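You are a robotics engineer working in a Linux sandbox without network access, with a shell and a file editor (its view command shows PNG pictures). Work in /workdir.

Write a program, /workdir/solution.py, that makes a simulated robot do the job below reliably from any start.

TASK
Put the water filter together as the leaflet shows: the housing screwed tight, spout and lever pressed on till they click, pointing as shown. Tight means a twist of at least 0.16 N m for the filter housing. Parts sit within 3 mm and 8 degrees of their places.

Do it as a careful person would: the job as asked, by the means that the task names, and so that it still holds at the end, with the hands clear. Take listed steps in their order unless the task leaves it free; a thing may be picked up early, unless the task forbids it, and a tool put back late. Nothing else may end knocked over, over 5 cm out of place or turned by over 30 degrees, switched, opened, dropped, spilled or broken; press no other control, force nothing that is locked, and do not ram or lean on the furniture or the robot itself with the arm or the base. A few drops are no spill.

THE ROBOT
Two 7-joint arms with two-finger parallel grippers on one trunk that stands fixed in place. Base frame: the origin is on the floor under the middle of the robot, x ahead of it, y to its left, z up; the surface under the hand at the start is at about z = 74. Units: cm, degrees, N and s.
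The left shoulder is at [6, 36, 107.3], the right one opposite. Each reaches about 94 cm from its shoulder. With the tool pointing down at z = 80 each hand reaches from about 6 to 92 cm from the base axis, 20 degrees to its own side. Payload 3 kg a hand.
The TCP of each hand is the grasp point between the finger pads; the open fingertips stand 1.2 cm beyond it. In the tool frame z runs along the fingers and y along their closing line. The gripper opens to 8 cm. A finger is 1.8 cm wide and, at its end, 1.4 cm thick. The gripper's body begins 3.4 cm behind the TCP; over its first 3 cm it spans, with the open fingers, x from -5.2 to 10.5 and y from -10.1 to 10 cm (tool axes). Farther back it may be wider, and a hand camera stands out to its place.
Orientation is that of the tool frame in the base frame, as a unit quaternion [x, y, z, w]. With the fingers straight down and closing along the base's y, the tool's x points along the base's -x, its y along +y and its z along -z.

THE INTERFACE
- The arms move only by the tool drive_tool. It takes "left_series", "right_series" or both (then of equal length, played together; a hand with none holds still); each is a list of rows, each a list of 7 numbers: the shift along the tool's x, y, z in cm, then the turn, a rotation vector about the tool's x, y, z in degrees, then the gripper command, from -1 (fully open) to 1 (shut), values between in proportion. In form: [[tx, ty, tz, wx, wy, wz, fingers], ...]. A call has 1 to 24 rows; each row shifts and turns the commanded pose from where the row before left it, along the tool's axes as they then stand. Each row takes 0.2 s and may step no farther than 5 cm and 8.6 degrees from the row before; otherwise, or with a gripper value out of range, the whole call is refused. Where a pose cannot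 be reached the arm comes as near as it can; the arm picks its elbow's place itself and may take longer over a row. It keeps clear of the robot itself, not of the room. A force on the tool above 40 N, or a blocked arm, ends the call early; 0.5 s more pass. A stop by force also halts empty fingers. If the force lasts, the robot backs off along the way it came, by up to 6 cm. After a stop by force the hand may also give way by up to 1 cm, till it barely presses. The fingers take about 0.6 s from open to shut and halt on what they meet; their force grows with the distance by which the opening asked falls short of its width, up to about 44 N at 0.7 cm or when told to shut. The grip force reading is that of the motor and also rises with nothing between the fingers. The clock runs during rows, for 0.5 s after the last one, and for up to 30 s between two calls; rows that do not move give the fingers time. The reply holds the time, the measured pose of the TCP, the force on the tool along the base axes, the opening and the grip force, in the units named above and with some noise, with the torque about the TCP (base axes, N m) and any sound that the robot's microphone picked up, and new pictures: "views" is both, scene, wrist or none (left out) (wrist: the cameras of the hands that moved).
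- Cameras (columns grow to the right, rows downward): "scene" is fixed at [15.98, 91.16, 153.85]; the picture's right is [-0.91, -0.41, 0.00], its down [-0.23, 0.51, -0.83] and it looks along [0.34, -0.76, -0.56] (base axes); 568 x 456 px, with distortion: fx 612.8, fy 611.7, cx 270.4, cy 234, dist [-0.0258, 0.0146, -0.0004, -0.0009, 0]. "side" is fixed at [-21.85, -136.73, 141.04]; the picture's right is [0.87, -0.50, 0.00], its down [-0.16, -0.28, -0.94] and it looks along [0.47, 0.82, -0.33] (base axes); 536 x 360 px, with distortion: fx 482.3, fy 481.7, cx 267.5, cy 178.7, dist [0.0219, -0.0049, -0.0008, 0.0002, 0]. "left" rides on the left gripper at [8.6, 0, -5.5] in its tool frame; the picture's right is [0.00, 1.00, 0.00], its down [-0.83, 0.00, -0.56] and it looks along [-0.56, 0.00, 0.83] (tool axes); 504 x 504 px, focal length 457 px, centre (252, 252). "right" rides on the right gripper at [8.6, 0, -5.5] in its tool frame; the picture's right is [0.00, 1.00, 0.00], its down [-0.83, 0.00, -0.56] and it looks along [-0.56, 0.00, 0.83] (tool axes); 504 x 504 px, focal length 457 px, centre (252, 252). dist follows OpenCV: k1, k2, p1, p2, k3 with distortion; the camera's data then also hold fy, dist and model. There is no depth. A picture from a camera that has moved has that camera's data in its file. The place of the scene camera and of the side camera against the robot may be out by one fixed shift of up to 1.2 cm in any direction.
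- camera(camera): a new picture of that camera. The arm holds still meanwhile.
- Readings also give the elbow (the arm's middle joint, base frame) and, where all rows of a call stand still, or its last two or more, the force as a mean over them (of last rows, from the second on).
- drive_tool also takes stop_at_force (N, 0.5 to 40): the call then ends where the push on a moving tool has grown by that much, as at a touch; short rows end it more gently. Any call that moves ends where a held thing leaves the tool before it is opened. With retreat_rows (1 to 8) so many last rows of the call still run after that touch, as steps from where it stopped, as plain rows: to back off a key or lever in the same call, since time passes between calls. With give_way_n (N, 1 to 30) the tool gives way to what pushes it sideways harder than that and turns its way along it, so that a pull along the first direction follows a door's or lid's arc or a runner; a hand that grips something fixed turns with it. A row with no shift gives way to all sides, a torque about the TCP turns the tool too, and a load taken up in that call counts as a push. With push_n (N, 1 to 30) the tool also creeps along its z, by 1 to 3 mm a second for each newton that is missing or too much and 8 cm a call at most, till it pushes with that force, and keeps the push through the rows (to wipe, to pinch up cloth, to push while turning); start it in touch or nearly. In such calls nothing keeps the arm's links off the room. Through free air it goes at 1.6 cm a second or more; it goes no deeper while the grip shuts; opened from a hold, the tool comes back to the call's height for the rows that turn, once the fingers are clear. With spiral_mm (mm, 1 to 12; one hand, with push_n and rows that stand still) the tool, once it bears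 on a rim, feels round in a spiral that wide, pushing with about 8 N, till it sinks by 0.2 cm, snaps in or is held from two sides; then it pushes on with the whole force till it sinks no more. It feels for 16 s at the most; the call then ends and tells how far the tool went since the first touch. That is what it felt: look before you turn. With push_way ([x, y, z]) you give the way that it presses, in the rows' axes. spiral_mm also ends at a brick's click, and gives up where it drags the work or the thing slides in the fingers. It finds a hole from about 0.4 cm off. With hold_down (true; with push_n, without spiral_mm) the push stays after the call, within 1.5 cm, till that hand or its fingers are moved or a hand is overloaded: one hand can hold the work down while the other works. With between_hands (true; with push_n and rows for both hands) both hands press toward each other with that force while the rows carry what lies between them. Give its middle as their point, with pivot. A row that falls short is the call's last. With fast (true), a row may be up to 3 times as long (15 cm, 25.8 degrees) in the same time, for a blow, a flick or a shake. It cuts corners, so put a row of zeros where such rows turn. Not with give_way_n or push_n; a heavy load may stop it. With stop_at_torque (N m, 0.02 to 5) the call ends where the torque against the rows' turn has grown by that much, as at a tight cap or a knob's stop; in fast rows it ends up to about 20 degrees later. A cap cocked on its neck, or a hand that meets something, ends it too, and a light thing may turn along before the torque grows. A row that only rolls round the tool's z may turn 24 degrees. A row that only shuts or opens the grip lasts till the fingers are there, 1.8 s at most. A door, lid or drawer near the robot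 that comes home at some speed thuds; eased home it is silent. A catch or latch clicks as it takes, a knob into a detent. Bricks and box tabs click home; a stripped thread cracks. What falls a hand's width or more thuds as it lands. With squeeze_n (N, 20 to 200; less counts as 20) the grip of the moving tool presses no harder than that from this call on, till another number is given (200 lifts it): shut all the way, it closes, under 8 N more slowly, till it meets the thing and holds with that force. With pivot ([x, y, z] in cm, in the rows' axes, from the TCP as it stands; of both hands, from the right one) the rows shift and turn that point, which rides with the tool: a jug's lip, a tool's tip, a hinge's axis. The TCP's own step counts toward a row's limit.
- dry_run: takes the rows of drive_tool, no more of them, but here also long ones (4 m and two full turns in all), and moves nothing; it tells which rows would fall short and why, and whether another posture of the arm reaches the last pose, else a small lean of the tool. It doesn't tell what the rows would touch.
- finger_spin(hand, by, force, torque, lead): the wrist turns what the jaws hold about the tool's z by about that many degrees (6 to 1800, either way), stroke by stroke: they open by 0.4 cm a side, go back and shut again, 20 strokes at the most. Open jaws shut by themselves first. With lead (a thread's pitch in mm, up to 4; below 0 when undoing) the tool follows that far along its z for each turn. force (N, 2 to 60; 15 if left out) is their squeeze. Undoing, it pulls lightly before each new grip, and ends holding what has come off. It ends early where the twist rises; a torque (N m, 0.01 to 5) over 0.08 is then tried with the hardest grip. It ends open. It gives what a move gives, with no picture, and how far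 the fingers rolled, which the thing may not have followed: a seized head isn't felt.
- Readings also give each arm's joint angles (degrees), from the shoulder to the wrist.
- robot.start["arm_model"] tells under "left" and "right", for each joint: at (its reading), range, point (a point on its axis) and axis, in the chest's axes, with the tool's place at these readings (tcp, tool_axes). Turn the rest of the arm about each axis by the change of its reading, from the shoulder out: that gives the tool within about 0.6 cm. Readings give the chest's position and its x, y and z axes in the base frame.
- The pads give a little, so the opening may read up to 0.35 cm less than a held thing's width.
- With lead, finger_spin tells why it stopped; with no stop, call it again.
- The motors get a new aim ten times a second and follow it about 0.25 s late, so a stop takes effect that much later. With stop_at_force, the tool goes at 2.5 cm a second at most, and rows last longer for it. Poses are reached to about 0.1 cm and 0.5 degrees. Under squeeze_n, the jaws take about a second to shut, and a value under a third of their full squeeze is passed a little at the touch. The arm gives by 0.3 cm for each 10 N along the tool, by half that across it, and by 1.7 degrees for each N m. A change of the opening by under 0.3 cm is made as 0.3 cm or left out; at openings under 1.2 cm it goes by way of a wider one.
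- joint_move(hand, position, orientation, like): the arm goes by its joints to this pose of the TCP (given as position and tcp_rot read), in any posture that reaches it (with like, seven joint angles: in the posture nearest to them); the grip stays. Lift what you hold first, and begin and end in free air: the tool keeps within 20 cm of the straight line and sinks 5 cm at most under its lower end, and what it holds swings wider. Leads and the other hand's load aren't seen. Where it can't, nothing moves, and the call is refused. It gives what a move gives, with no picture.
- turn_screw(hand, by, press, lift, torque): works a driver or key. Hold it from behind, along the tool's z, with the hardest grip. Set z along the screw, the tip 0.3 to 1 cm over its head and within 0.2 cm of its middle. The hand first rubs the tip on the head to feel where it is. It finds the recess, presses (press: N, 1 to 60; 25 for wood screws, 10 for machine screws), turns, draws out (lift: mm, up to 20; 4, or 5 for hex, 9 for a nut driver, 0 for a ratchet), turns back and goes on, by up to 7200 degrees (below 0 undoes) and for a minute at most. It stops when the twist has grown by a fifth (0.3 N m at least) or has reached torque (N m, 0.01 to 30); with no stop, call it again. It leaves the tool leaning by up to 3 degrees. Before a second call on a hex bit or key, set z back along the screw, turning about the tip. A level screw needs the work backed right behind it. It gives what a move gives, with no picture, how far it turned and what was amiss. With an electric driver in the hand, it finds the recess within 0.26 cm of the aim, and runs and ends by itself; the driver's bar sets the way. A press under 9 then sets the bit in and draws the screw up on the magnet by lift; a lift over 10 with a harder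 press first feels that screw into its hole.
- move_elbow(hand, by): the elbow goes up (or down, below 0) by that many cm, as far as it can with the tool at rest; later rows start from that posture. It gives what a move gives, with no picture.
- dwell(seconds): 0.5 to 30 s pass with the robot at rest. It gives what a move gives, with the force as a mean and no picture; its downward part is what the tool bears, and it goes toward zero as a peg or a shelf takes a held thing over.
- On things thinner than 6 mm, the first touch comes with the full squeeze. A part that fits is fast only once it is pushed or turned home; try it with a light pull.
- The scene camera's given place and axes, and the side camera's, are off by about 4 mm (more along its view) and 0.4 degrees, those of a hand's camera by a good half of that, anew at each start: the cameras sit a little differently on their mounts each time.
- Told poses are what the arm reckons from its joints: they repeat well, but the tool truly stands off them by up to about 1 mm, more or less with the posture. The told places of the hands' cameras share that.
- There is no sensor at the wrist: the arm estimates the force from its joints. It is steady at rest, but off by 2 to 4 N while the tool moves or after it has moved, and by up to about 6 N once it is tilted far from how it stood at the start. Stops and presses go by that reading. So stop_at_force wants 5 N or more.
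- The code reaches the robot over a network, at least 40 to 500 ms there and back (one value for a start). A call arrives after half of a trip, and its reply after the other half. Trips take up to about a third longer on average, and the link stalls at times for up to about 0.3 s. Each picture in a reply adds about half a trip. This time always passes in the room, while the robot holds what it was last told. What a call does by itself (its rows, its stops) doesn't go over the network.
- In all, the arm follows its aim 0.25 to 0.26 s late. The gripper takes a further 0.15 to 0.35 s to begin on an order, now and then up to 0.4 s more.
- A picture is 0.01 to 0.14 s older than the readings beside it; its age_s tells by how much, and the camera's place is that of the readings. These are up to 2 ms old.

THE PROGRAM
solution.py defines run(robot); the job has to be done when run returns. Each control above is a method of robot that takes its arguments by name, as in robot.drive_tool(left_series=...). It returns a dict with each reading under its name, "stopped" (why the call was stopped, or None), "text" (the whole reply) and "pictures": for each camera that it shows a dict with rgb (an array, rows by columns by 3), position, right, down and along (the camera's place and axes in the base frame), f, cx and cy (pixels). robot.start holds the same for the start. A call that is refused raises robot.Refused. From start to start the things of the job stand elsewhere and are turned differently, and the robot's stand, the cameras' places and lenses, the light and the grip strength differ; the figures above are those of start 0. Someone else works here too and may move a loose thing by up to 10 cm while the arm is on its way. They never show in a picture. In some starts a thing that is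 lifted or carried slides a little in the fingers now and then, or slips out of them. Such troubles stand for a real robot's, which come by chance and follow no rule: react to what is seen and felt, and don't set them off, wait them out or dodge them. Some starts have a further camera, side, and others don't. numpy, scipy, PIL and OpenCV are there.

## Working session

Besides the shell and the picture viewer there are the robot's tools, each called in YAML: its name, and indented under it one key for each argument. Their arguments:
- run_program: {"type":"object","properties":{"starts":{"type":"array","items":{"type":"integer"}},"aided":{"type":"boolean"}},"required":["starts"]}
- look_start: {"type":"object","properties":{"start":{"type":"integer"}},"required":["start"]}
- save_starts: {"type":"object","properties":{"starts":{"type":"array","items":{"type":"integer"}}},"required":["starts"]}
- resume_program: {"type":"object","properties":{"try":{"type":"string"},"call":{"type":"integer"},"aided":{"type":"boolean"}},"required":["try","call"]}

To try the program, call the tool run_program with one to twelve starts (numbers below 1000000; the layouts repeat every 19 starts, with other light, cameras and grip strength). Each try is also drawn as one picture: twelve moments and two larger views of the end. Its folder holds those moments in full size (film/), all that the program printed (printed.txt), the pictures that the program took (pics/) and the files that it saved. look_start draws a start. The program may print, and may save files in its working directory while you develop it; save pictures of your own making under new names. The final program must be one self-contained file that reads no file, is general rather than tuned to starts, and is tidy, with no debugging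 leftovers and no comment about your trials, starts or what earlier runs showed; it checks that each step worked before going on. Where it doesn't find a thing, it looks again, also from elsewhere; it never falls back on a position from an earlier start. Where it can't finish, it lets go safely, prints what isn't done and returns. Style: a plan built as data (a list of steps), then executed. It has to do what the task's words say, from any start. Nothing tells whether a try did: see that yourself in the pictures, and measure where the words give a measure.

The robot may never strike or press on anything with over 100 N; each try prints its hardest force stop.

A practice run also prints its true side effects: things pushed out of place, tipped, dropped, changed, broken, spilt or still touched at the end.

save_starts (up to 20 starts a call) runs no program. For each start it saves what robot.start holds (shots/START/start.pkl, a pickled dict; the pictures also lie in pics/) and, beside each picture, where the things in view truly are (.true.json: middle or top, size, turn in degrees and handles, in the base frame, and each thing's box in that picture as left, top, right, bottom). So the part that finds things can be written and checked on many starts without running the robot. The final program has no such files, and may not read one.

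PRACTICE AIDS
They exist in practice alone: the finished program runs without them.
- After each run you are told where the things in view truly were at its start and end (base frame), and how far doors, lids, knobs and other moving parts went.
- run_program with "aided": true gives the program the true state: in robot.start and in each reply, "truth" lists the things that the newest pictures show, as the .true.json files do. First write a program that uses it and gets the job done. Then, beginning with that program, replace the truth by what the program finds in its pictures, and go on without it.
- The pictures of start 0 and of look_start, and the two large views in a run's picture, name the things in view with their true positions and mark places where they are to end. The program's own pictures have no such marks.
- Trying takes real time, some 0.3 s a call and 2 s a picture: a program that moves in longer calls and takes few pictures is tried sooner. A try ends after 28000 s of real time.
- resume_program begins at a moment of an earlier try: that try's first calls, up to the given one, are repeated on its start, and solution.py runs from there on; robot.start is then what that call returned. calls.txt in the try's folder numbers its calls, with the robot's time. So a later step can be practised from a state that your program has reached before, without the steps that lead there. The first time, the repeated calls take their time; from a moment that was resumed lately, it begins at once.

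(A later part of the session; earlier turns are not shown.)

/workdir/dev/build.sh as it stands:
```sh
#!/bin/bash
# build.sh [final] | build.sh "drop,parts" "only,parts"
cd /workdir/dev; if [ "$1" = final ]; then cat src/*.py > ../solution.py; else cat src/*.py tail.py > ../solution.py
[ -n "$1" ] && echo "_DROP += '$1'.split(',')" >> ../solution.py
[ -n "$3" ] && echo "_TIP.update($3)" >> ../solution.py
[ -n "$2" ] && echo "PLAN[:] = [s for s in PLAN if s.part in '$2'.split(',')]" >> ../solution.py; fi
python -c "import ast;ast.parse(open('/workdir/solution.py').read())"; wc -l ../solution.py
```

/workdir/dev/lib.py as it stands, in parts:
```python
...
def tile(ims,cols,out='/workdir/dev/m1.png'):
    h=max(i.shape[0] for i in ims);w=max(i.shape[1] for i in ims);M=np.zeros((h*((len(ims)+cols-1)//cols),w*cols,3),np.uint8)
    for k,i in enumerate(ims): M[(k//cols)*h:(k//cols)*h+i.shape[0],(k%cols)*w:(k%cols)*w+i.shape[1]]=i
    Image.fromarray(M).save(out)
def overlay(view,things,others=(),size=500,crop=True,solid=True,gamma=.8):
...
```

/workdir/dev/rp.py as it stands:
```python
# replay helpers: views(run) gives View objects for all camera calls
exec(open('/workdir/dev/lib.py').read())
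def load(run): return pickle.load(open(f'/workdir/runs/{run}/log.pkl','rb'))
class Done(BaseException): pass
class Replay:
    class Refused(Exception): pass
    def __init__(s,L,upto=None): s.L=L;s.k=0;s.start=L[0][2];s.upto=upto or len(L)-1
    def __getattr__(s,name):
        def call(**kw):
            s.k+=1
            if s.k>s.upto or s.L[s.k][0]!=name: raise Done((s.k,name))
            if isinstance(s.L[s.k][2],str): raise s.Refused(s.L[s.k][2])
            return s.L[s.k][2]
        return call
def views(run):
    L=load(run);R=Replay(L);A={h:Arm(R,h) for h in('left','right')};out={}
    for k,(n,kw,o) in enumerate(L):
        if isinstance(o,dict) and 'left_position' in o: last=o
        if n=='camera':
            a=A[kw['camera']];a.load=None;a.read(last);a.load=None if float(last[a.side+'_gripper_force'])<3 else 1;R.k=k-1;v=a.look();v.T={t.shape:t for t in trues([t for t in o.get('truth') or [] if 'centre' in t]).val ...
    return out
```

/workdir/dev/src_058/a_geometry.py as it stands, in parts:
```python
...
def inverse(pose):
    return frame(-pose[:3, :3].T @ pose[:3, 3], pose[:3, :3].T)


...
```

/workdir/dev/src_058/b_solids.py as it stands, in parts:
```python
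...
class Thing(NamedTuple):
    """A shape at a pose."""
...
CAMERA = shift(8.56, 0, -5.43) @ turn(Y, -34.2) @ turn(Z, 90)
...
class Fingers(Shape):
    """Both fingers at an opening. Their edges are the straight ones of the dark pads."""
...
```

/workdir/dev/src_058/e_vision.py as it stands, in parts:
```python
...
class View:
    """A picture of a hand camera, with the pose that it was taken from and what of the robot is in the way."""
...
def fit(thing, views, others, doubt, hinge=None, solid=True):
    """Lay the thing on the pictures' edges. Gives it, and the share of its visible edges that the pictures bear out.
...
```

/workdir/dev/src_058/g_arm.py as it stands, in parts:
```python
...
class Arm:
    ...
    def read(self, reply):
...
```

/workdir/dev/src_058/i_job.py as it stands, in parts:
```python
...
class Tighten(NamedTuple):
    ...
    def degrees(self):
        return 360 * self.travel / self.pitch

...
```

View /workdir/dev/m175.png

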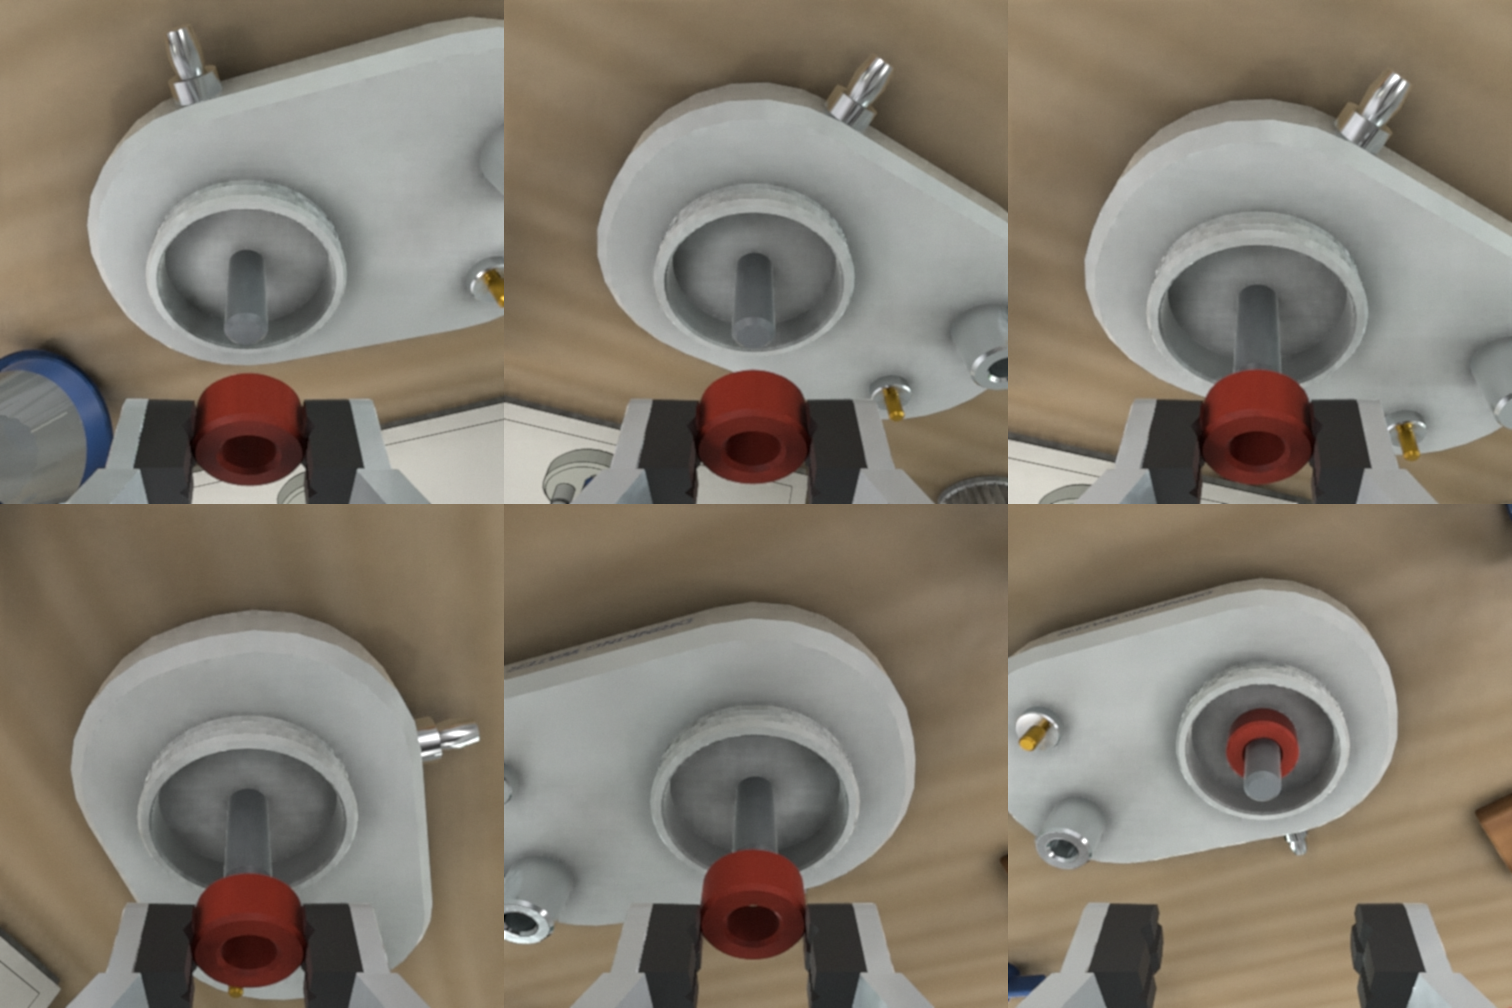

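```bash
cd /workdir/dev; cat lib.py | head -40; cat ../runs/059_start175/pics/033_right.json; sed -n 1,139p src/e_vision.py; grep -n "class Fingers" -A32 src/*.py
```

```text
import sys,glob,pickle,time,os
from PIL import Image
SRC=sorted(glob.glob('/workdir/dev/src/*.py'))
exec(compile(''.join(open(f).read() for f in SRC),'/workdir/dev/all.py','exec'))
open('/workdir/dev/all.py','w').write(''.join(open(f).read() for f in SRC))
np.set_printoptions(precision=3,suppress=True,linewidth=190)
def told(pic): return frame(pic['position'],Rotation.from_matrix(np.array([pic['right'],pic['down'],pic['along']]).T).as_matrix())
def tcp(st,h): return frame(st[h+'_position'],Rotation.from_quat(st[h+'_tcp_rot']).as_matrix())
def tile(ims,cols,out='/workdir/dev/m1.png'):
    h=max(i.shape[0] for i in ims);w=max(i.shape[1] for i in ims);M=np.zeros((h*((len(ims)+cols-1)//cols),w*cols,3),np.uint8)
    for k,i in enumerate(ims): M[(k//cols)*h:(k//cols)*h+i.shape[0],(k%cols)*w:(k%cols)*w+i.shape[1]]=i
    Image.fromarray(M).save(out)
def overlay(view,things,others=(),size=500,crop=True,solid=True,gamma=.8):
    P=[];C=[]
    for j,t in enumerate(things):
        p=carry(t.pose,t.shape.edges(carry(inverse(t.pose),view.eye))[0]);s=view.shows(view.project(p),0)
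        for b in list(others)+view.in_front+list(things)*solid: s[s]=~b.hides(p[s],view.eye)
        P.append(view.project(p[s]));C+=[[(0,255,0),(255,0,255),(255,255,0),(0,255,255)][j%4]]*s.sum()
    P=np.vstack(P);lo=np.zeros(2);n=504
    if crop and len(P):
        n=int(min(504,np.ptp(P,axis=0).max()+24));lo=np.clip(np.round((P.min(0)+P.max(0)-n)/2),0,504-n)
    x,y=lo.astype(int);k=size/n
    im=cv2.resize((255*(view.rgb[y:y+n,x:x+n]/255.)**gamma).astype(np.uint8),(size,size),interpolation=cv2.INTER_CUBIC if k>1 else cv2.INTER_AREA)
    for q,c in zip(P,C): cv2.circle(im,tuple(np.round(((q-lo+.5)*k-.5)*16).astype(int)),13,c,-1,cv2.LINE_AA,4)
    return np.ascontiguousarray(im[::-1,::-1])
NAMES={'rubber seal':SEAL,'carbon cartridge':CARTRIDGE,'pleated sleeve':SLEEVE,'cartridge stopper':STOPPER,'filter housing':HOUSING,'filter spout':SPOUT,'filter lever':LEVER,'water filter base':BASE,'spout stand':STAND}
CEN={'rubber seal':(0,0,.6),'carbon cartridge':(0,0,3.65),'pleated sleeve':(0,0,4.2),'cartridge stopper':(0,0,1.3),'filter housing':(0,0,6.5),'filter spout':(2.45,0,5.87),'filter lever':(0,-1.05,.9),'water filter base':(0,.9,2.9),'spout stand':(0,0,1.35)}
def trues(truth): return {t['name']:Thing(NAMES[t['name']],frame(t['centre'])@turn(Z,t['yaw'])@turn(Y,t['tilt'])@frame(-np.array(CEN[t['name']]))) for t in truth if t['name'] in NAMES}
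def loadviews(*files):
    L=sum([pickle.load(open(f if '/' in f else f'/workdir/runs/{f}/log.pkl','rb')) for f in files],[]);best={'left':(0,CAMERA),'right':(0,CAMERA)};out=[]
    for n,h,st,pic in L:
        if best[h][0]<.88:
            f,s=fit(Thing(Fingers(st[h+'_width']),np.eye(4)),[View(pic,CAMERA,[])],[],np.array([.17,.17,.3,.03,.03,.15]),CAMERA,solid=False)
            if s>max(.75,best[h][0]): best[h]=(s,inverse(f.pose)@CAMERA)
    for n,h,st,pic in L:
        tool=told(pic)@inverse(CAMERA);v=View(pic,tool@best[h][1],[Thing(Fingers(st[h+'_width']),tool)]);v.name,v.h,v.st,v.tool=n,h,st,tool;v.T=trues(st.get('truth') or []);out.append(v)
    return out
import json
def layout(s):
    T={}
{"position": [58.61, 0.15, 88.83], "right": [0.3756, 0.9268, 0.0019], "down": [0.7621, -0.31, 0.5684], "along": [0.5273, -0.212, -0.8228], "f": 457.3, "cx": 252.0, "cy": 252.0, "age_s": 0.027}

# ---------------------------------------------------------------- pictures

PAINTS = {name: np.uint16(1 << bit) for bit, name in enumerate(
    ["any", "table", "chrome", "red", "wood", "blue", "glass", "pale", "dark"])}


def filled(like, pixels):
    """A mask as large as `like`, with the convex hull of the pixels set."""
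    corners = cv2.convexHull(np.rint(np.clip(pixels, -2000, 2000) * 16).astype(np.int32))
    return cv2.fillConvexPoly(np.zeros(like.shape[:2], np.uint8), corners, 1, shift=4)


class View:
    """A picture of a hand camera, with the pose that it was taken from and what of the robot is in the way."""

    def __init__(self, picture, pose, in_front):
        self.rgb, self.focal = picture["rgb"], picture["f"]
        self.centre = np.array([picture["cx"], picture["cy"]]) - 0.5
        self.size = np.array(self.rgb.shape[1::-1])
        self.pose, self.eye, self.in_front = pose, pose[:3, 3], in_front
        self.smooth = cv2.GaussianBlur(self.rgb.astype(np.float32), (0, 0), 0.8)

    def project(self, points):
        p = (points - self.eye) @ self.pose[:3, :3]
        return p[..., :2] / np.maximum(p[..., 2:], 0.1) * self.focal + self.centre

    def faces(self, points):
        return bool(((points - self.eye) @ self.pose[:3, 2]).max() > 1)

    def shows(self, pixels, margin=0):
        return ((pixels >= margin) & (pixels <= self.size - 1 - margin)).all(-1)

    def scale(self, point):
        """Pixels to the centimetre at a point."""
        return self.focal / max((point - self.eye) @ self.pose[:3, 2], 5.0)

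    def sample(self, layer, pixels, border=cv2.BORDER_REPLICATE):
        return cv2.remap(layer, pixels.astype(np.float32), None, cv2.INTER_LINEAR, borderMode=border)

    def silhouette(self, things):
        """Which pixels the things cover."""
        cover = np.zeros(self.rgb.shape[:2], np.uint8)
        for thing in things:
            for solid in thing.shape.solids:
                corners = carry(thing.pose, solid.hull)
                cover |= filled(cover, self.project(corners)) * self.faces(corners)
        return cover > 0

    def paints(self):
        """For each pixel the paints that it may have, as bits. Colours are taken against the wood of the table."""
        tone = np.log(self.smooth + 4)
        red, blue = tone[..., 0] - tone[..., 1], tone[..., 2] - tone[..., 1]
        wood = (red > 0) & (red < 0.3) & (blue > -0.7) & (blue < -0.12) & (red < -0.9 * blue)
        tone -= np.median(tone[wood], axis=0) if wood.mean() > 0.03 else np.log([150, 130, 100])
        red, cold, light = tone[..., 0] - tone[..., 1], tone[..., 2] - tone[..., 0], tone[..., 1]
        table = (np.abs(cold) < 0.11) & (np.abs(red) < 0.09) & (light > -0.9)
        masks = {"table": table, "chrome": ~table | (np.abs(light) > 0.4),
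                 "red": (red > 0.4) & (cold < -0.25) & (cold > -1.25 * red),
                 "wood": (cold < -0.15) & (red > 0.08) & (red < 0.4), "blue": cold > 0.7,
                 "glass": (cold > 0.33) & (light > -0.9), "pale": (cold > 0.11) & (cold < 0.52) & (light > -0.7),
                 "dark": (light < -0.55) & (cold > 0.05) & (cold < 0.7)}
        return sum(mask * PAINTS[name] for name, mask in masks.items())

    def edge_strength(self, pixels, across, reach):
        """How strong an edge runs across each given way, at half pixels from -reach to reach. From 0 to 1."""
        steps = np.arange(-reach - 1, reach + 1.1, 0.5)[:, None]
        sideways = across[:, None, ::-1] * (1, -1)
        line = pixels[:, None] + steps * across[:, None]
        colours = np.mean([self.sample(self.smooth, line + k * sideways) for k in (-1.5, 0.0, 1.5)], axis=0)
        change = np.linalg.norm(colours[:, 4:] - colours[:, :-4], axis=2) / (colours[:, 2:-2].mean(2) + 40)
        return change ** 2 / (change ** 2 + 0.07 ** 2) * 0.8 + 0.2 * change / (change + 0.5)


# ---------------------------------------------------------------- fitting a shape to the edges in pictures

class Outline:
    """The visible edges of a thing in some views, and how they would move with it about the frame `hinge`."""

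    def __init__(self, thing, views, others, hinge, reach):
        self.reach = reach
        rates, strengths = [np.zeros((0, 6))], [np.zeros((0, 4 * reach + 1))]
        for view in views:
            points, ways = thing.shape.edges(carry(inverse(thing.pose), view.eye))
            points, ways = carry(thing.pose, points), ways @ thing.pose[:3, :3].T
            seen = view.shows(view.project(points), 3)
            for blocker in others + view.in_front:
                seen[seen] = ~blocker.hides(points[seen], view.eye)
            if not seen.any():
                continue
            points, ways = points[seen], ways[seen]
            pixels = view.project(points)
            across = unit(view.project(points + 0.01 * ways) - pixels)[:, ::-1] * (1, -1)
            axes = hinge[:3, :3].T
            flows = list(axes) + [np.radians(np.cross(axis, points - hinge[:3, 3])) for axis in axes]
            rates.append(np.column_stack([((view.project(points + 0.01 * flow) - pixels) * across).sum(1) / 0.01
                                          for flow in flows]))
            strengths.append(view.edge_strength(pixels, across, reach))
        self.rates, strength = np.vstack(rates), np.vstack(strengths)
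        self.count = len(self.rates)
        before, here, after = strength[:, :-2], strength[:, 1:-1], strength[:, 2:]
        self.peaks = np.where((here > before) & (here >= after), here, 0.0)
        self.places = (np.arange(1 - 2 * reach, 2 * reach)
                       + np.clip((before - after) / np.minimum(2 * (before + after - 2 * here), -1e-9), -1, 1)) / 2

    def search(self, doubt):
        """The change, out of a grid over the three most doubtful ways, that lays most edges on edges."""
        sway = doubt * np.sqrt(np.mean(self.rates ** 2, axis=0))
        ways = [k for k in np.argsort(-sway)[:3] if sway[k] > 0.7]
        counts = [int(np.clip(2 * sway[k], 2, 9)) for k in ways]
        changes = np.zeros((int(np.prod([2 * n + 1 for n in counts])), 6))
        changes[:, ways] = list(itertools.product(*[np.linspace(-2.5, 2.5, 2 * n + 1) for n in counts]))
        blur = max([1.0] + [1.5 * sway[k] / n for k, n in zip(ways, counts)])
        bell = np.exp(-0.5 * (np.arange(-int(5 * blur), int(5 * blur) + 1) / (2 * blur)) ** 2)
        worth = np.max([w * np.roll(self.peaks, k - len(bell) // 2, 1) for k, w in enumerate(bell)], axis=0)
        some = np.arange(0, self.count, self.count // 400 + 1)
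        bins = np.rint(2 * (changes * doubt) @ self.rates[some].T).astype(int) + 2 * self.reach - 1
        score = worth[some, np.clip(bins, 0, worth.shape[1] - 1)].mean(1) - 0.004 * (changes ** 2).sum(1)
        return changes[score.argmax()] * doubt

    def nearest(self, change, slack):
        """For each point after the change: the pixels to its likeliest edge, and how much that counts."""
        misses = self.places - (self.rates @ change)[:, None]
        worth = self.peaks / (1 + (misses / slack) ** 2)
        pick = np.arange(self.count), worth.argmax(1)
        return misses[pick], worth[pick] / (1 + (misses[pick] / slack) ** 2)

    def settle(self, doubt, so_far, slack):
        """The change that weighs the edges against the pose first believed, which lies `so_far` behind."""
        change, belief = np.zeros(6), np.diag(doubt ** -2.0)
        for wide in (2.0, 1.5, 1.0, 1.0):
            misses, weights = self.nearest(change, wide * slack)
            weighted = self.rates.T * weights * min(1.0, 60 / self.count)
            change += np.linalg.solve(weighted @ self.rates + belief, weighted @ misses - belief @ (so_far + change))
        return change


src/b_solids.py:170:class Fingers(Shape):
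src/b_solids.py-171-    """Both fingers at an opening. Their edges are the straight ones of the dark pads."""
src/b_solids.py-172-
src/b_solids.py-173-    PAD_EDGES = np.array([[(0.672, 0.186, 1.148), (0.685, 0.836, 1.154)],
src/b_solids.py-174-                          [(0.806, 0.936, 0.999), (0.835, 0.928, -0.301)],
src/b_solids.py-175-                          [(0.754, 0.793, -0.503), (-0.796, 0.785, -0.514)],
src/b_solids.py-176-                          [(-0.937, 0.104, -0.445), (-0.928, 0.708, -0.466)],
src/b_solids.py-177-                          [(-0.917, 0.004, -0.309), (-0.893, -0.008, 0.189)]])
src/b_solids.py-178-
src/b_solids.py-179-    def __init__(self, opening):
src/b_solids.py-180-        half = self.half = opening / 2
src/b_solids.py-181-        pad = (-0.9, half, -0.5), (0.9, half + 1.45, 1.2)
src/b_solids.py-182-        root = (-1.05, half + 0.8, -3.5), (1.05, half + 2.6, -0.5)
src/b_solids.py-183-        super().__init__([box(*corners, at=turn(Z, side)) for corners in (pad, root) for side in (0, 180)])
src/b_solids.py-184-
src/b_solids.py-185-    def edges(self, eye):
src/b_solids.py-186-        points, ways = zip(*[along((line + self.half * Y) * (1, side, 1), 1.0, 12)
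src/b_solids.py-187-                             for line in self.PAD_EDGES for side in (1, -1)])
src/b_solids.py-188-        return np.vstack(points), np.vstack(ways)
src/b_solids.py-189-
src/b_solids.py-190-
src/b_solids.py-191-def hand(opening):
src/b_solids.py-192-    return [Thing(PALM, np.eye(4)), Thing(Fingers(opening), np.eye(4))]
```

```bash
cd /workdir/dev; ./build.sh "none" "seal"; cat tail.py
```

```text
2077 ../solution.py


# ---- development logging
import pickle, time, traceback
np.set_printoptions(precision=2, suppress=True, linewidth=200)
_DROP=[]
_LOG, _NOTES, _ST = [], [], {'t': 0, 'truth': {}}
_CEN={'seal':('rubber seal',(0,0,.6)),'cartridge':('carbon cartridge',(0,0,3.65)),'sleeve':('pleated sleeve',(0,0,4.2)),'stopper':('cartridge stopper',(0,0,1.3)),'housing':('filter housing',(0,0,6.5)),'spout':('filter spout',(2.45,0,5.87)),'lever':('filter lever',(0,-1.05,.9)),'base':('water filter base',(0,.9,2.9)),'stand':('spout stand',(0,0,1.35))}
def _say(*a): _NOTES.append(f"{len(_LOG)-1:3d} {_ST['t']:6.1f} "+' '.join(str(x) for x in a))
def _err(name, thing):
    t=_ST['truth'].get(_CEN[name][0]); c=carry(thing.pose,_CEN[name][1]); s=f"{name} {c} h{heading(thing.pose):.1f} l{lean(thing.pose):.1f}"
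    return s+(f" ERR {c-t['centre']} true yaw {t['yaw']} tilt {t['tilt']}" if t else '')
def _inhand(o):
    j=_ST.get('job')
    if not j or 'left_position' not in o: return
    for h,a in j.arms.items():
        if a.load is None: _ST.pop(h,None); continue
        n=next((n for n,k in KINDS.items() if k.shape is a.load.shape),'seal'); t=[t for t in o.get('truth') or [] if t['name']==_CEN[n][0]]
        if not t: continue
        p=carry(inverse(frame(o[h+'_position'],Rotation.from_quat(o[h+'_tcp_rot']).as_matrix())),t[0]['centre'])
        p0=_ST.get(h,carry(a.load.pose,_CEN[n][1]))
        if np.linalg.norm(p-p0)>.25: _say('  SLID',n,p-p0,'tilt',t[0]['tilt'],'z',t[0]['centre'][2],'w',o[h+'_width']); p0=p
        _ST[h]=p0
def _moved(o):
    j=_ST.get('job'); last=_ST.setdefault('last',{})
    for t in o.get('truth') or []:
        if 'tilt' not in t or 'centre' not in t or t['name'].startswith('divider') or t['name']=='leaflet': continue
        p=last.get(t['name']); last[t['name']]=t
        if p is None: continue
        near=min([np.linalg.norm(np.subtract(o[h+'_position'],t['centre'])) for h in('left','right') if h+'_position' in o] or [0])
        held=j and any(a.load is not None and _CEN[next((n for n,k in KINDS.items() if k.shape is a.load.shape),'seal')][0]==t['name'] for a in j.arms.values())
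        d=np.subtract(t['centre'],p['centre'])
        if not held and (np.linalg.norm(d)>1.6 or abs(t['tilt']-p['tilt'])>10): _say('  MOVED',t['name'],d,'to',t['centre'],'tilt',t['tilt'],'dyaw',wrap(t['yaw']-p['yaw']),'hand',round(near))
    _ST['now']=last
def _state():
    n=_ST.get('now',{}); b=n.get('water filter base')
    if not b: return ''
    B=frame(b['centre'])@turn(Z,b['yaw'])@frame(-np.array(_CEN['base'][1]))
    return f"base {b['centre'][:2]} {b['yaw']} "+' '.join(f"{k} {carry(inverse(B),n[v[0]]['centre']).round(1)} y{wrap(n[v[0]]['yaw']-b['yaw']):.0f} t{n[v[0]]['tilt']}" for k,v in _CEN.items() if k==_ST.get('part') and v[0] in n)
class _Proxy:
    def __init__(s, robot): s._r = robot; s.start = robot.start; s.Refused = robot.Refused; _LOG.append(('start', {}, dict(robot.start)))
    def __getattr__(s, name):
        def call(**kw):
            if len(_LOG)>650: raise RuntimeError('watchdog')
            j=_ST.get('job');a=j and j.holder
            if a and _ST.get('part') in _DROP and name=='drive_tool' and len(kw)==1 and len(rows:=list(kw.values())[0])>=5 and np.abs(np.array(rows)[:,:3]).sum()>8:
                _DROP.remove(_ST['part']);k=list(kw)[0];g=rows[0][6];z=a.pose[2,3];n=2
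                wide=1-(a.grip.width+1.2)/4
                s._r.drive_tool(**{k:rows[:2]+[r[:6]+[wide] for r in rows[2:5]]});kw={k:[[0]*6+[g]]}
                o=dict(s._r.drive_tool(**kw));o['stopped']='the held thing left the tool';_LOG.append((name,kw,o));_say('FORCED DROP');_inhand(o);_moved(o);return o
            try: o = getattr(s._r, name)(**kw)
            except s.Refused as e: _LOG.append((name, kw, str(e))); _say('REFUSED',name,e); raise
            _LOG.append((name, kw, dict(o))); _ST['t']=o.get('time_s',_ST['t'])
            if name=='camera': _ST['truth']={t['name']:t for t in o.get('truth') or [] if 'centre' in t}
            _inhand(o); _moved(o)
            h='left' if 'left_series' in kw or kw.get('hand')=='left' else 'right'
            if o.get('stopped') or o.get('heard') or 'push_n' in kw: _say('   *',name,{k:v for k,v in kw.items() if 'series' not in k and k not in('position','like','orientation')},'|',str(o.get('stopped'))[:70],'| heard',o.get('heard'),'z',o[h+'_position'][2],'F',o[h+'_contact_force'],'T',o[h+'_wrist_torque'],'w',o[h+'_width'],'j7',o[h+'_joint angles'][6],_state())
            return o
        return call
def _wrap(cls,name,after=None,before=None):
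    f=getattr(cls,name)
    def g(*a,**k):
        if before: before(*a,**k)
        try: r=f(*a,**k)
        except Trouble as e:
            if not getattr(e,'said',0): _say('TROUBLE in',name,e); e.said=1
            raise
        if after: after(r,*a,**k)
        return r
    setattr(cls,name,g)
_fit=fit
def fit(*a,**k):
    r=_fit(*a,**k); _ST['sup']=r[1]; return r
_wrap(Search,'judge',lambda r,*a,**k:_ST.update(score=r[0]))
_wrap(Job,'note',lambda r,j,n,t:_say('  note',_err(n,t),f"sup {_ST.get('sup',0):.2f} score {_ST.get('score',0):.2f}"))
_wrap(Job,'see_load',lambda r,j,arm,*a:_say('  load',_err(next((n for n,k in KINDS.items() if k.shape is arm.load.shape),'seal'),arm.held),f"sup {r:.2f} w {arm.width} inhand {arm.load.pose[:3,3]}"))
_wrap(Job,'take',lambda r,j,s,leg:None,lambda j,s,leg:_say('TAKE',s.part,leg.arm.side,'tilt',round(lean(leg.grip.tool@DOWN)),'worth',round(leg.worth,1)))
for _n in 'survey look_for set_down seat tighten click see_on_base point_right rule_out_elsewhere put_away look_near'.split(): _wrap(Job,_n,None,lambda *a,_n=_n,**k:_say(_n.upper()))
_wrap(Job,'put');_wrap(Job,'tighten');_wrap(Job,'see_on_base',lambda r,*a:_say('  seen',r));_wrap(Job,'stroke',lambda r,j,*a:_say('  turned',round(j.turned),r));_wrap(Job,'do',None,lambda j,s:_ST.update(job=j,part=s.part))
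_TIP={}
_EXTRA=dict(seal=spare_grips(SEAL,.9,2.6,(45,40,-30),depth=.5),lever=along_lever(1.25,(45,40,-30))+along_lever(.7,(135,130,-120),.2),stopper=spare_grips(STOPPER,1.17,4.8,(45,42,72,68,-58,-175,175),depth=.5))
_nl=Job.next_leg
def _next(j,step):
    if not _TIP.get(step.part): return _nl(j,step)
    here=j.holder.held if j.holder else j.things[step.part];A=list(j.arms.values());room=j.room(step.part)
    spots=np.unique(np.round([carry(s,here.shape.middle)[:2] for s in j.stops(step._replace(topples=()),Thing(here.shape,frame(here.middle)))[:48]]),axis=0);spots=spots[np.argsort(np.linalg.norm(spots-here.middle[:2],axis=1))][:8]
    if j.holder: G=[j.holder.grip._replace(tool=inverse(j.holder.load.pose))];st=Hold(j.holder)
    else:
        G=[g for g in step.grips if not g.for_seating]+_EXTRA.get(step.part,[]);G=best_few(G,Reach(A,here.pose,step.equals,G,room).by_grip()) or G[:1];st=Reach(A,here.pose,step.equals,G,room)
    L=[best_leg(st,Reach(A,frame([*p,TABLE+.6+_TIP[step.part][0][2,3]])@turn(Z,y)@resting(here.shape,_TIP[step.part][0])[0],step.equals,G,room),G) for p in spots for y in range(0,360,60)]
    L=[l for l in L if l];_say('TIPPING',len(L))
    if not L:
        if j.holder: _TIP[step.part]=[]
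        return _nl(j,step)
    return max(L,key=first)
Job.next_leg=_next
_wrap(Job,'set_down',lambda r,j,s,leg:(_say('  SET at lean',round(lean(leg.end)),_state()),_TIP.get(s.part) and _TIP[s.part].pop(0)))
_BIAS=[]
_lower=Job.lower
def _low(j,step,arm,hop):
    b=_BIAS[0] if _BIAS and step.part=='spout' else 0
    _say('LOWER',hop,'bias',b);r=_lower(j,step,arm,hop+b);_say('  down',r,_state());return r
Job.lower=_low
_run = run
def run(robot):
    try: _run(_Proxy(robot))
    except Exception: print(traceback.format_exc()[-100:]); _say(traceback.format_exc())
    finally: pickle.dump(_LOG, open('log.pkl', 'wb')); open('notes.txt','w').write('\n'.join(_NOTES)+'\n')
```

run_program:
  starts: [175]
  aided: true

```text
start 175: the program ran to its end; ended at 169 s after 93 calls; force stops 0; side effects: none; picture: runs/060_start175/film.png
truly, at the start (base frame, cm): water filter base middle [66.1, 0.2, 76.9], turned 83.0 degrees; rubber seal middle [54.9, 9.0, 74.6], turned 79.0 degrees; carbon cartridge middle [49.5, 15.0, 77.6], turned 80.0 degrees; pleated sleeve middle [79.4, 17.3, 78.2], turned -88.0 degrees; cartridge stopper middle [44.3, -18.5, 75.3], turned -99.0 degrees; filter housing middle [72.2, -20.0, 77.6], turned -78.0 degrees; filter spout middle [57.7, -22.8, 81.1], turned -76.0 degrees; filter lever middle [54.8, 18.6, 74.9], turned -14.0 degrees; spout stand middle [56.5, -18.3, 75.3], turned -76.0 degrees; divider middle [51.5, -47.9, 77.0], turned -180.0 degrees; divider middle [51.5, -52.1, 77.0], turned -180.0 degrees; divider rack middle [51.5, -50.0, 75.1], turned -90.0 degrees; sesame brittle packet middle [58.5, 36.8, 75.3], turned -2.0 degrees; upper tier middle [67.5, -45.0, 75.6], turned -180.0 degrees; teal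 mailer right inner wall middle [53.5, 46.9, 74.1], turned to 0.0 degrees (shut 90.0, open 0.0); inner lid middle [67.5, -54.5, 74.9], turned -180.0 degrees
truly, at the end (base frame, cm): water filter base middle [66.1, 0.2, 76.9], turned 83.0 degrees; rubber seal middle [66.7, -3.2, 79.6], turned -96.0 degrees; carbon cartridge middle [49.5, 15.0, 77.6], turned 80.0 degrees; pleated sleeve middle [79.4, 17.3, 78.2], turned -88.0 degrees; cartridge stopper middle [44.3, -18.5, 75.3], turned -99.0 degrees; filter housing middle [72.2, -20.0, 77.6], turned -78.0 degrees; filter spout middle [57.7, -22.8, 81.1], turned -76.0 degrees; filter lever middle [54.8, 18.6, 74.9], turned -14.0 degrees; divider middle [51.5, -52.1, 77.0], turned -180.0 degrees; divider middle [51.5, -47.9, 77.0], turned -180.0 degrees; teal mailer right front ear middle [45.6, 53.4, 74.1], turned to -0.0 degrees (shut 90.0, open 0.0); divider rack middle [51.5, -50.0, 75.1], turned -90.0 degrees; teal mailer front wall middle [45.5, 64.0, 74.1], turned to 0.0 degrees (shut 90.0, open 0.0); teal mailer right outer wall middle [53.5, 52.8, 74.1], turned to -0.0 degrees (shut 90.0, open 0.0); teal mailer right wall top middle [53.5, 49.8, 74.1], turned to 0.0 degrees (shut 90.0, open 0.0); teal mailer right inner wall middle [53.5, 46.9, 74.1], turned to 0.0 degrees (shut 90.0, open 0.0)
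truly, parts that move: teal mailer right inner wall turns from 90 (shut) to 0 (open) degrees: 0 at the start, 0 to 0 on the way, 0 at the end; teal mailer right wall top turns from 90 (shut) to 0 (open) degrees: 0 at the start, 0 to 0 on the way, 0 at the end; teal mailer right outer wall turns from 90 (shut) to 0 (open) degrees: -0 at the start, -0 to -0 on the way, -0 at the end; teal mailer right front ear turns from 90 (shut) to 0 (open) degrees: -0 at the start, -0 to -0 on the way, -0 at the end; teal mailer front wall turns from 90 (shut) to 0 (open) degrees: 0 at the start, 0 to 0 on the way, 0 at the end; teal mailer right back ear turns from 90 (shut) to 0 (open) degrees: 0 at the start, 0 to 0 on the way, 0 at the end; teal mailer left front ear turns from 90 (shut) to 0 (open) degrees: -0 at the start, -0 to -0 on the way, -0 at the end
Setback while trying to put the seal on: the base is not where it was
Setback while trying to put the seal on: the base is not where it was
Setback while trying to put the seal on: the base is not where it was
Setback while trying to put the seal on: the base is not where it was
```

```bash
cd /workdir/dev; cp final_058.py ../solution.py; ls -d ../runs/06*; cut -c1-200 ../runs/060*/notes.txt | head -80
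```

```text
../runs/060_start175
  0    0.0 LOOK_FOR
  0    0.0 SURVEY
 16   21.1   note base [66.1   0.1  76.89] h83.5 l0.0 ERR [-0.   -0.1  -0.01] true yaw 83.0 tilt 0 sup 0.42 score 1.34
 16   21.1   note housing [ 72.05 -20.13  77.59] h-78.0 l90.0 ERR [-0.15 -0.13 -0.01] true yaw -78.0 tilt 90 sup 0.29 score 0.74
 16   21.1   note stand [ 56.35 -18.38  75.35] h-75.8 l0.0 sup 0.52 score 1.28
 16   21.1   note sleeve [79.4  17.36 78.2 ] h0.4 l0.0 ERR [0.   0.06 0.  ] true yaw -88.0 tilt 0 sup 0.50 score 1.23
 16   21.1   note cartridge [49.49 15.05 77.65] h0.2 l0.0 ERR [-0.01  0.05  0.05] true yaw 80.0 tilt 0 sup 0.75 score 1.65
 16   21.1   note stopper [ 44.25 -18.48  75.29] h0.2 l0.0 ERR [-0.05  0.02 -0.01] true yaw -99.0 tilt 0 sup 0.44 score 1.26
 16   21.1   note lever [54.85 18.65 74.89] h-13.1 l0.0 ERR [ 0.05  0.05 -0.01] true yaw -14.0 tilt 0 sup 0.49 score 1.05
 16   21.1   note seal [54.93  8.96 74.59] h-0.0 l0.0 ERR [ 0.03 -0.04 -0.01] true yaw 79.0 tilt 0 sup 0.55 score 1.14
 16   21.1   note spout [ 57.51 -22.92  81.09] h-76.9 l3.0 ERR [-0.19 -0.12 -0.01] true yaw -76.0 tilt 3 sup 0.62 score 1.21
 16   21.1 TAKE seal right tilt 0 worth 4.5
 20   38.2   note seal [54.79  9.01 74.59] h-14.9 l0.0 ERR [-0.11  0.01 -0.01] true yaw 79.0 tilt 0 sup 0.52 score 1.36
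 25   45.1   load seal [54.7   9.   76.71] h-15.2 l0.3 ERR [-0.2   0.1  -0.09] true yaw 82.0 tilt 2 sup 1.33 w 2.38 inhand [0.16 0.03 1.36]
 25   45.1 SEAT
 27   48.0   load seal [66.61 -3.3  82.48] h-21.7 l0.2 ERR [-0.09  0.1  -0.12] true yaw 76.0 tilt 2 sup 1.33 w 2.38 inhand [0.17 0.04 1.36]
 27   48.0 TROUBLE in seat the base is not where it was
 28   49.9 LOOK_FOR
 28   49.9 LOOK_NEAR
 34   59.6   note base [66.15  0.23 76.9 ] h83.1 l0.0 ERR [ 0.05  0.03 -0.  ] true yaw 83.0 tilt 0 sup 0.69 score 1.63
 34   59.6   note housing [ 72.18 -19.91  77.59] h-82.2 l90.0 ERR [-0.02  0.09 -0.01] true yaw -78.0 tilt 90 sup 0.63 score 1.45
 34   59.6   note stand [ 56.55 -18.49  75.35] h-75.4 l0.0 ERR [ 0.05 -0.19  0.05] true yaw -76.0 tilt 0 sup 0.65 score 1.56
 34   59.6   note sleeve [79.42 17.38 78.2 ] h0.3 l0.0 ERR [0.02 0.08 0.  ] true yaw -88.0 tilt 0 sup 0.79 score 1.73
 34   59.6   note cartridge [49.48 15.09 77.64] h0.7 l0.0 ERR [-0.02  0.09  0.04] true yaw 80.0 tilt 0 sup 0.79 score 1.72
 34   59.6   note stopper [ 44.34 -18.38  75.29] h-0.1 l0.0 ERR [ 0.04  0.12 -0.01] true yaw -99.0 tilt 0 sup 0.80 score 1.72
 34   59.6   note lever [54.85 18.69 74.89] h-13.4 l0.0 ERR [ 0.05  0.09 -0.01] true yaw -14.0 tilt 0 sup 0.81 score 1.58
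 34   59.6   note spout [ 57.65 -22.75  81.09] h-75.7 l3.0 ERR [-0.05  0.05 -0.01] true yaw -76.0 tilt 3 sup 0.72 score 1.59
 34   59.6 SEAT
 37   69.0   load seal [66.67 -3.1  82.23] h23.5 l0.5 ERR [-0.03 -0.   -0.17] true yaw 131.0 tilt 1 sup 1.54 w 2.37 inhand [0.03 0.01 1.5 ]
 37   69.0   note base [66.12  0.24 76.9 ] h82.4 l0.0 ERR [ 0.02  0.04 -0.  ] true yaw 83.0 tilt 0 sup 0.31 score -0.23
 40   71.6   load seal [66.55 -3.18 80.9 ] h23.4 l0.7 ERR [-0.05  0.02 -0.2 ] true yaw 131.0 tilt 1 sup 1.54 w 2.37 inhand [0.03 0.01 1.5 ]
 40   71.6 TROUBLE in seat the base is not where it was
 41   73.5 LOOK_FOR
 41   73.5 LOOK_NEAR
 47   83.3   note base [66.16  0.25 76.9 ] h83.1 l0.0 ERR [ 0.06  0.05 -0.  ] true yaw 83.0 tilt 0 sup 0.70 score 1.64
 47   83.3   note housing [ 72.2  -19.88  77.59] h104.8 l90.0 ERR [ 0.    0.12 -0.01] true yaw -78.0 tilt 90 sup 0.63 score 1.45
 47   83.3   note stand [ 56.58 -18.45  75.35] h-75.3 l0.0 ERR [ 0.08 -0.15  0.05] true yaw -76.0 tilt 0 sup 0.65 score 1.56
 47   83.3   note sleeve [79.43 17.4  78.2 ] h0.2 l0.0 ERR [0.03 0.1  0.  ] true yaw -88.0 tilt 0 sup 0.80 score 1.75
 47   83.3   note cartridge [49.52 15.11 77.64] h1.5 l0.0 ERR [0.02 0.11 0.04] true yaw 80.0 tilt 0 sup 0.79 score 1.72
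 47   83.3   note stopper [ 44.36 -18.36  75.29] h-0.6 l0.0 ERR [ 0.06  0.14 -0.01] true yaw -99.0 tilt 0 sup 0.80 score 1.73
 47   83.3   note lever [54.89 18.69 74.89] h-13.8 l0.0 ERR [ 0.09  0.09 -0.01] true yaw -14.0 tilt 0 sup 0.80 score 1.56
 47   83.3   note spout [ 57.69 -22.69  81.09] h-75.0 l3.0 ERR [-0.01  0.11 -0.01] true yaw -76.0 tilt 3 sup 0.70 score 1.59
 47   83.3 SEAT
 50   93.5   load seal [66.56 -3.17 82.25] h67.9 l0.2 ERR [-0.04  0.13 -0.15] true yaw 175.0 tilt 0 sup 1.52 w 2.37 inhand [0.03 0.   1.5 ]
 50   93.5   note base [66.15  0.26 76.9 ] h82.3 l0.0 ERR [ 0.05  0.06 -0.  ] true yaw 83.0 tilt 0 sup 0.34 score -0.12
 53   96.3   load seal [66.6  -3.15 80.89] h67.8 l0.2 ERR [-0.    0.05 -0.21] true yaw 175.0 tilt 0 sup 1.55 w 2.37 inhand [0.04 0.   1.5 ]
 53   96.3 TROUBLE in seat the base is not where it was
 54   98.0 LOOK_FOR
 54   98.0 LOOK_NEAR
 56  102.4   SLID seal [0.05 0.02 0.33] tilt 0 z 106.9 w 2.35
 60  107.6   note base [66.17  0.25 76.9 ] h83.1 l0.0 ERR [ 0.07  0.05 -0.  ] true yaw 83.0 tilt 0 sup 0.69 score 1.64
 60  107.6   note housing [ 72.2  -19.87  77.59] h104.2 l90.0 ERR [ 0.    0.13 -0.01] true yaw -78.0 tilt 90 sup 0.63 score 1.45
 60  107.6   note stand [ 56.54 -18.45  75.35] h-75.8 l0.0 ERR [ 0.04 -0.15  0.05] true yaw -76.0 tilt 0 sup 0.66 score 1.58
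 60  107.6   note sleeve [79.46 17.41 78.2 ] h-0.1 l0.1 ERR [0.06 0.11 0.  ] true yaw -88.0 tilt 0 sup 0.79 score 1.73
 60  107.6   note cartridge [49.53 15.11 77.64] h2.7 l0.1 ERR [0.03 0.11 0.04] true yaw 80.0 tilt 0 sup 0.80 score 1.72
 60  107.6   note stopper [ 44.36 -18.37  75.29] h-0.8 l0.0 ERR [ 0.06  0.13 -0.01] true yaw -99.0 tilt 0 sup 0.80 score 1.72
 60  107.6   note lever [54.89 18.71 74.89] h-13.2 l0.0 ERR [ 0.09  0.11 -0.01] true yaw -14.0 tilt 0 sup 0.80 score 1.60
 60  107.6   note spout [ 57.67 -22.72  81.09] h-75.5 l3.0 ERR [-0.03  0.08 -0.01] true yaw -76.0 tilt 3 sup 0.72 score 1.61
 60  107.6 SEAT
 63  117.7   load seal [66.66 -3.16 81.99] h112.9 l1.3 ERR [-0.04  0.14 -0.21] true yaw -142.0 tilt 1 sup 1.57 w 2.35 inhand [0.04 0.   1.8 ]
 63  117.7   note base [66.07  0.13 76.9 ] h82.8 l0.0 ERR [-0.03 -0.07 -0.  ] true yaw 83.0 tilt 0 sup 0.32 score -0.13
 66  120.3   load seal [66.61 -3.28 80.9 ] h112.9 l0.3 ERR [-0.09  0.12 -0.2 ] true yaw -142.0 tilt 0 sup 1.59 w 2.35 inhand [0.05 0.   1.8 ]
 66  120.3   note base [66.07  0.27 76.9 ] h82.8 l0.0 ERR [-0.03  0.07 -0.  ] true yaw 83.0 tilt 0 sup 0.30 score -0.32
 68  121.8   load seal [66.53 -3.14 80.91] h112.9 l0.3 ERR [-0.07  0.06 -0.19] true yaw -142.0 tilt 1 sup 1.60 w 2.35 inhand [0.05 0.   1.8 ]
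 68  121.8 TROUBLE in seat the base is not where it was
 69  123.6 LOOK_FOR
 69  123.6 LOOK_NEAR
 75  133.2   note base [66.15  0.23 76.9 ] h83.1 l0.0 ERR [ 0.05  0.03 -0.  ] true yaw 83.0 tilt 0 sup 0.70 score 1.64
 75  133.2   note housing [ 72.19 -19.88  77.58] h103.6 l90.0 ERR [-0.01  0.12 -0.02] true yaw -78.0 tilt 90 sup 0.63 score 1.45
 75  133.2   note stand [ 56.53 -18.46  75.35] h-75.7 l0.0 ERR [ 0.03 -0.16  0.05] true yaw -76.0 tilt 0 sup 0.66 score 1.58
 75  133.2   note sleeve [79.44 17.38 78.2 ] h-0.4 l0.1 ERR [0.04 0.08 0.  ] true yaw -88.0 tilt 0 sup 0.79 score 1.73
 75  133.2   note cartridge [49.52 15.09 77.64] h3.4 l0.1 ERR [0.02 0.09 0.04] true yaw 80.0 tilt 0 sup 0.80 score 1.72
 75  133.2   note stopper [ 44.34 -18.37  75.29] h-1.1 l0.0 ERR [ 0.04  0.13 -0.01] true yaw -99.0 tilt 0 sup 0.80 score 1.73
 75  133.2   note lever [54.89 18.7  74.89] h-13.6 l0.0 ERR [ 0.09  0.1  -0.01] true yaw -14.0 tilt 0 sup 0.81 score 1.58
 75  133.2   note spout [ 57.66 -22.71  81.09] h-75.2 l3.0 ERR [-0.04  0.09 -0.01] true yaw -76.0 tilt 3 sup 0.72 score 1.59
 75  133.2 SEAT
 77  145.0   SLID seal [0.1  0.04 0.23] tilt 1 z 82.2 w 2.35
 78  145.0   load seal [66.41 -2.98 82.01] h157.9 l0.3 ERR [-0.09  0.12 -0.19] true yaw -97.0 tilt 1 sup 1.60 w 2.35 inhand [0.04 0.01 2.06]
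 78  145.0   note base [66.06  0.3  76.9 ] h83.9 l0.0 ERR [-0.04  0.1  -0.  ] true yaw 83.0 tilt 0 sup 0.31 score -0.12
 81  147.7   load seal [66.6  -3.15 80.9 ] h157.8 l0.4 ERR [-0.1   0.05 -0.2 ] true yaw -97.0 tilt 1 sup 1.58 w 2.35 inhand [0.05 0.01 2.06]
```

```bash
cd /workdir/dev; cat > t60.py <<'E'
exec(open('rp.py').read())
L=load('060_start175')
doubt=np.array([0.17, 0.17, 0.3, 0.03, 0.03, 0.15])
ims=[]
for k,(n,kw,o) in enumerate(L):
    if isinstance(o,dict) and 'left_position' in o: last=o
    if n=='camera' and k<24 or n=='camera' and k>84:
        h=kw['camera'];pic=o['pictures'][h];w=float(last[h+'_width'])
        v=View(pic,CAMERA,[]);f=Thing(Fingers(w),np.eye(4))
        seen,s=fit(f,[v],[],doubt,CAMERA,solid=False)
        m=inverse(CAMERA)@inverse(seen.pose)@CAMERA
        print(k,h,w,round(s,3),m[:3,3],np.degrees(Rotation.from_matrix(m[:3,:3]).as_rotvec()))
        if h=='right' or k==5: ims.append(overlay(v,[seen],solid=False,size=750))
tile(ims[:4],2)
E
python t60.py; grep -n "^CAMERA" -A2 src/*.py
```

```text
5 left 8.0 0.874 [-0.064  0.179  0.252] [-0.    -0.004 -0.224]
7 left 8.0 0.886 [-0.063  0.179  0.256] [-0.    -0.003 -0.228]
9 left 8.0 0.91 [-0.064  0.178  0.254] [-0.001 -0.005 -0.25 ]
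12 right 8.0 0.866 [ 0.077 -0.361  0.038] [0.002 0.001 0.058]
14 right 8.0 0.664 [ 0.237 -0.261  0.346] [0.001 0.002 0.025]
16 right 8.0 0.85 [ 0.077 -0.36   0.044] [0.003 0.001 0.021]
20 right 4.4 0.841 [ 0.067 -0.368  0.028] [0.002 0.001 0.025]
87 right 4.38 0.845 [ 0.068 -0.367  0.032] [0.002 0.002 0.032]
90 right 4.38 0.86 [ 0.074 -0.366  0.032] [0.002 0.003 0.105]
92 right 4.38 0.842 [ 0.074 -0.369  0.029] [0.002 0.003 0.14 ]
src/b_solids.py:155:CAMERA = shift(8.56, 0, -5.43) @ turn(Y, -34.2) @ turn(Z, 90)
src/b_solids.py-156-PAD_MIDDLE = 0.3
src/b_solids.py-157-
```

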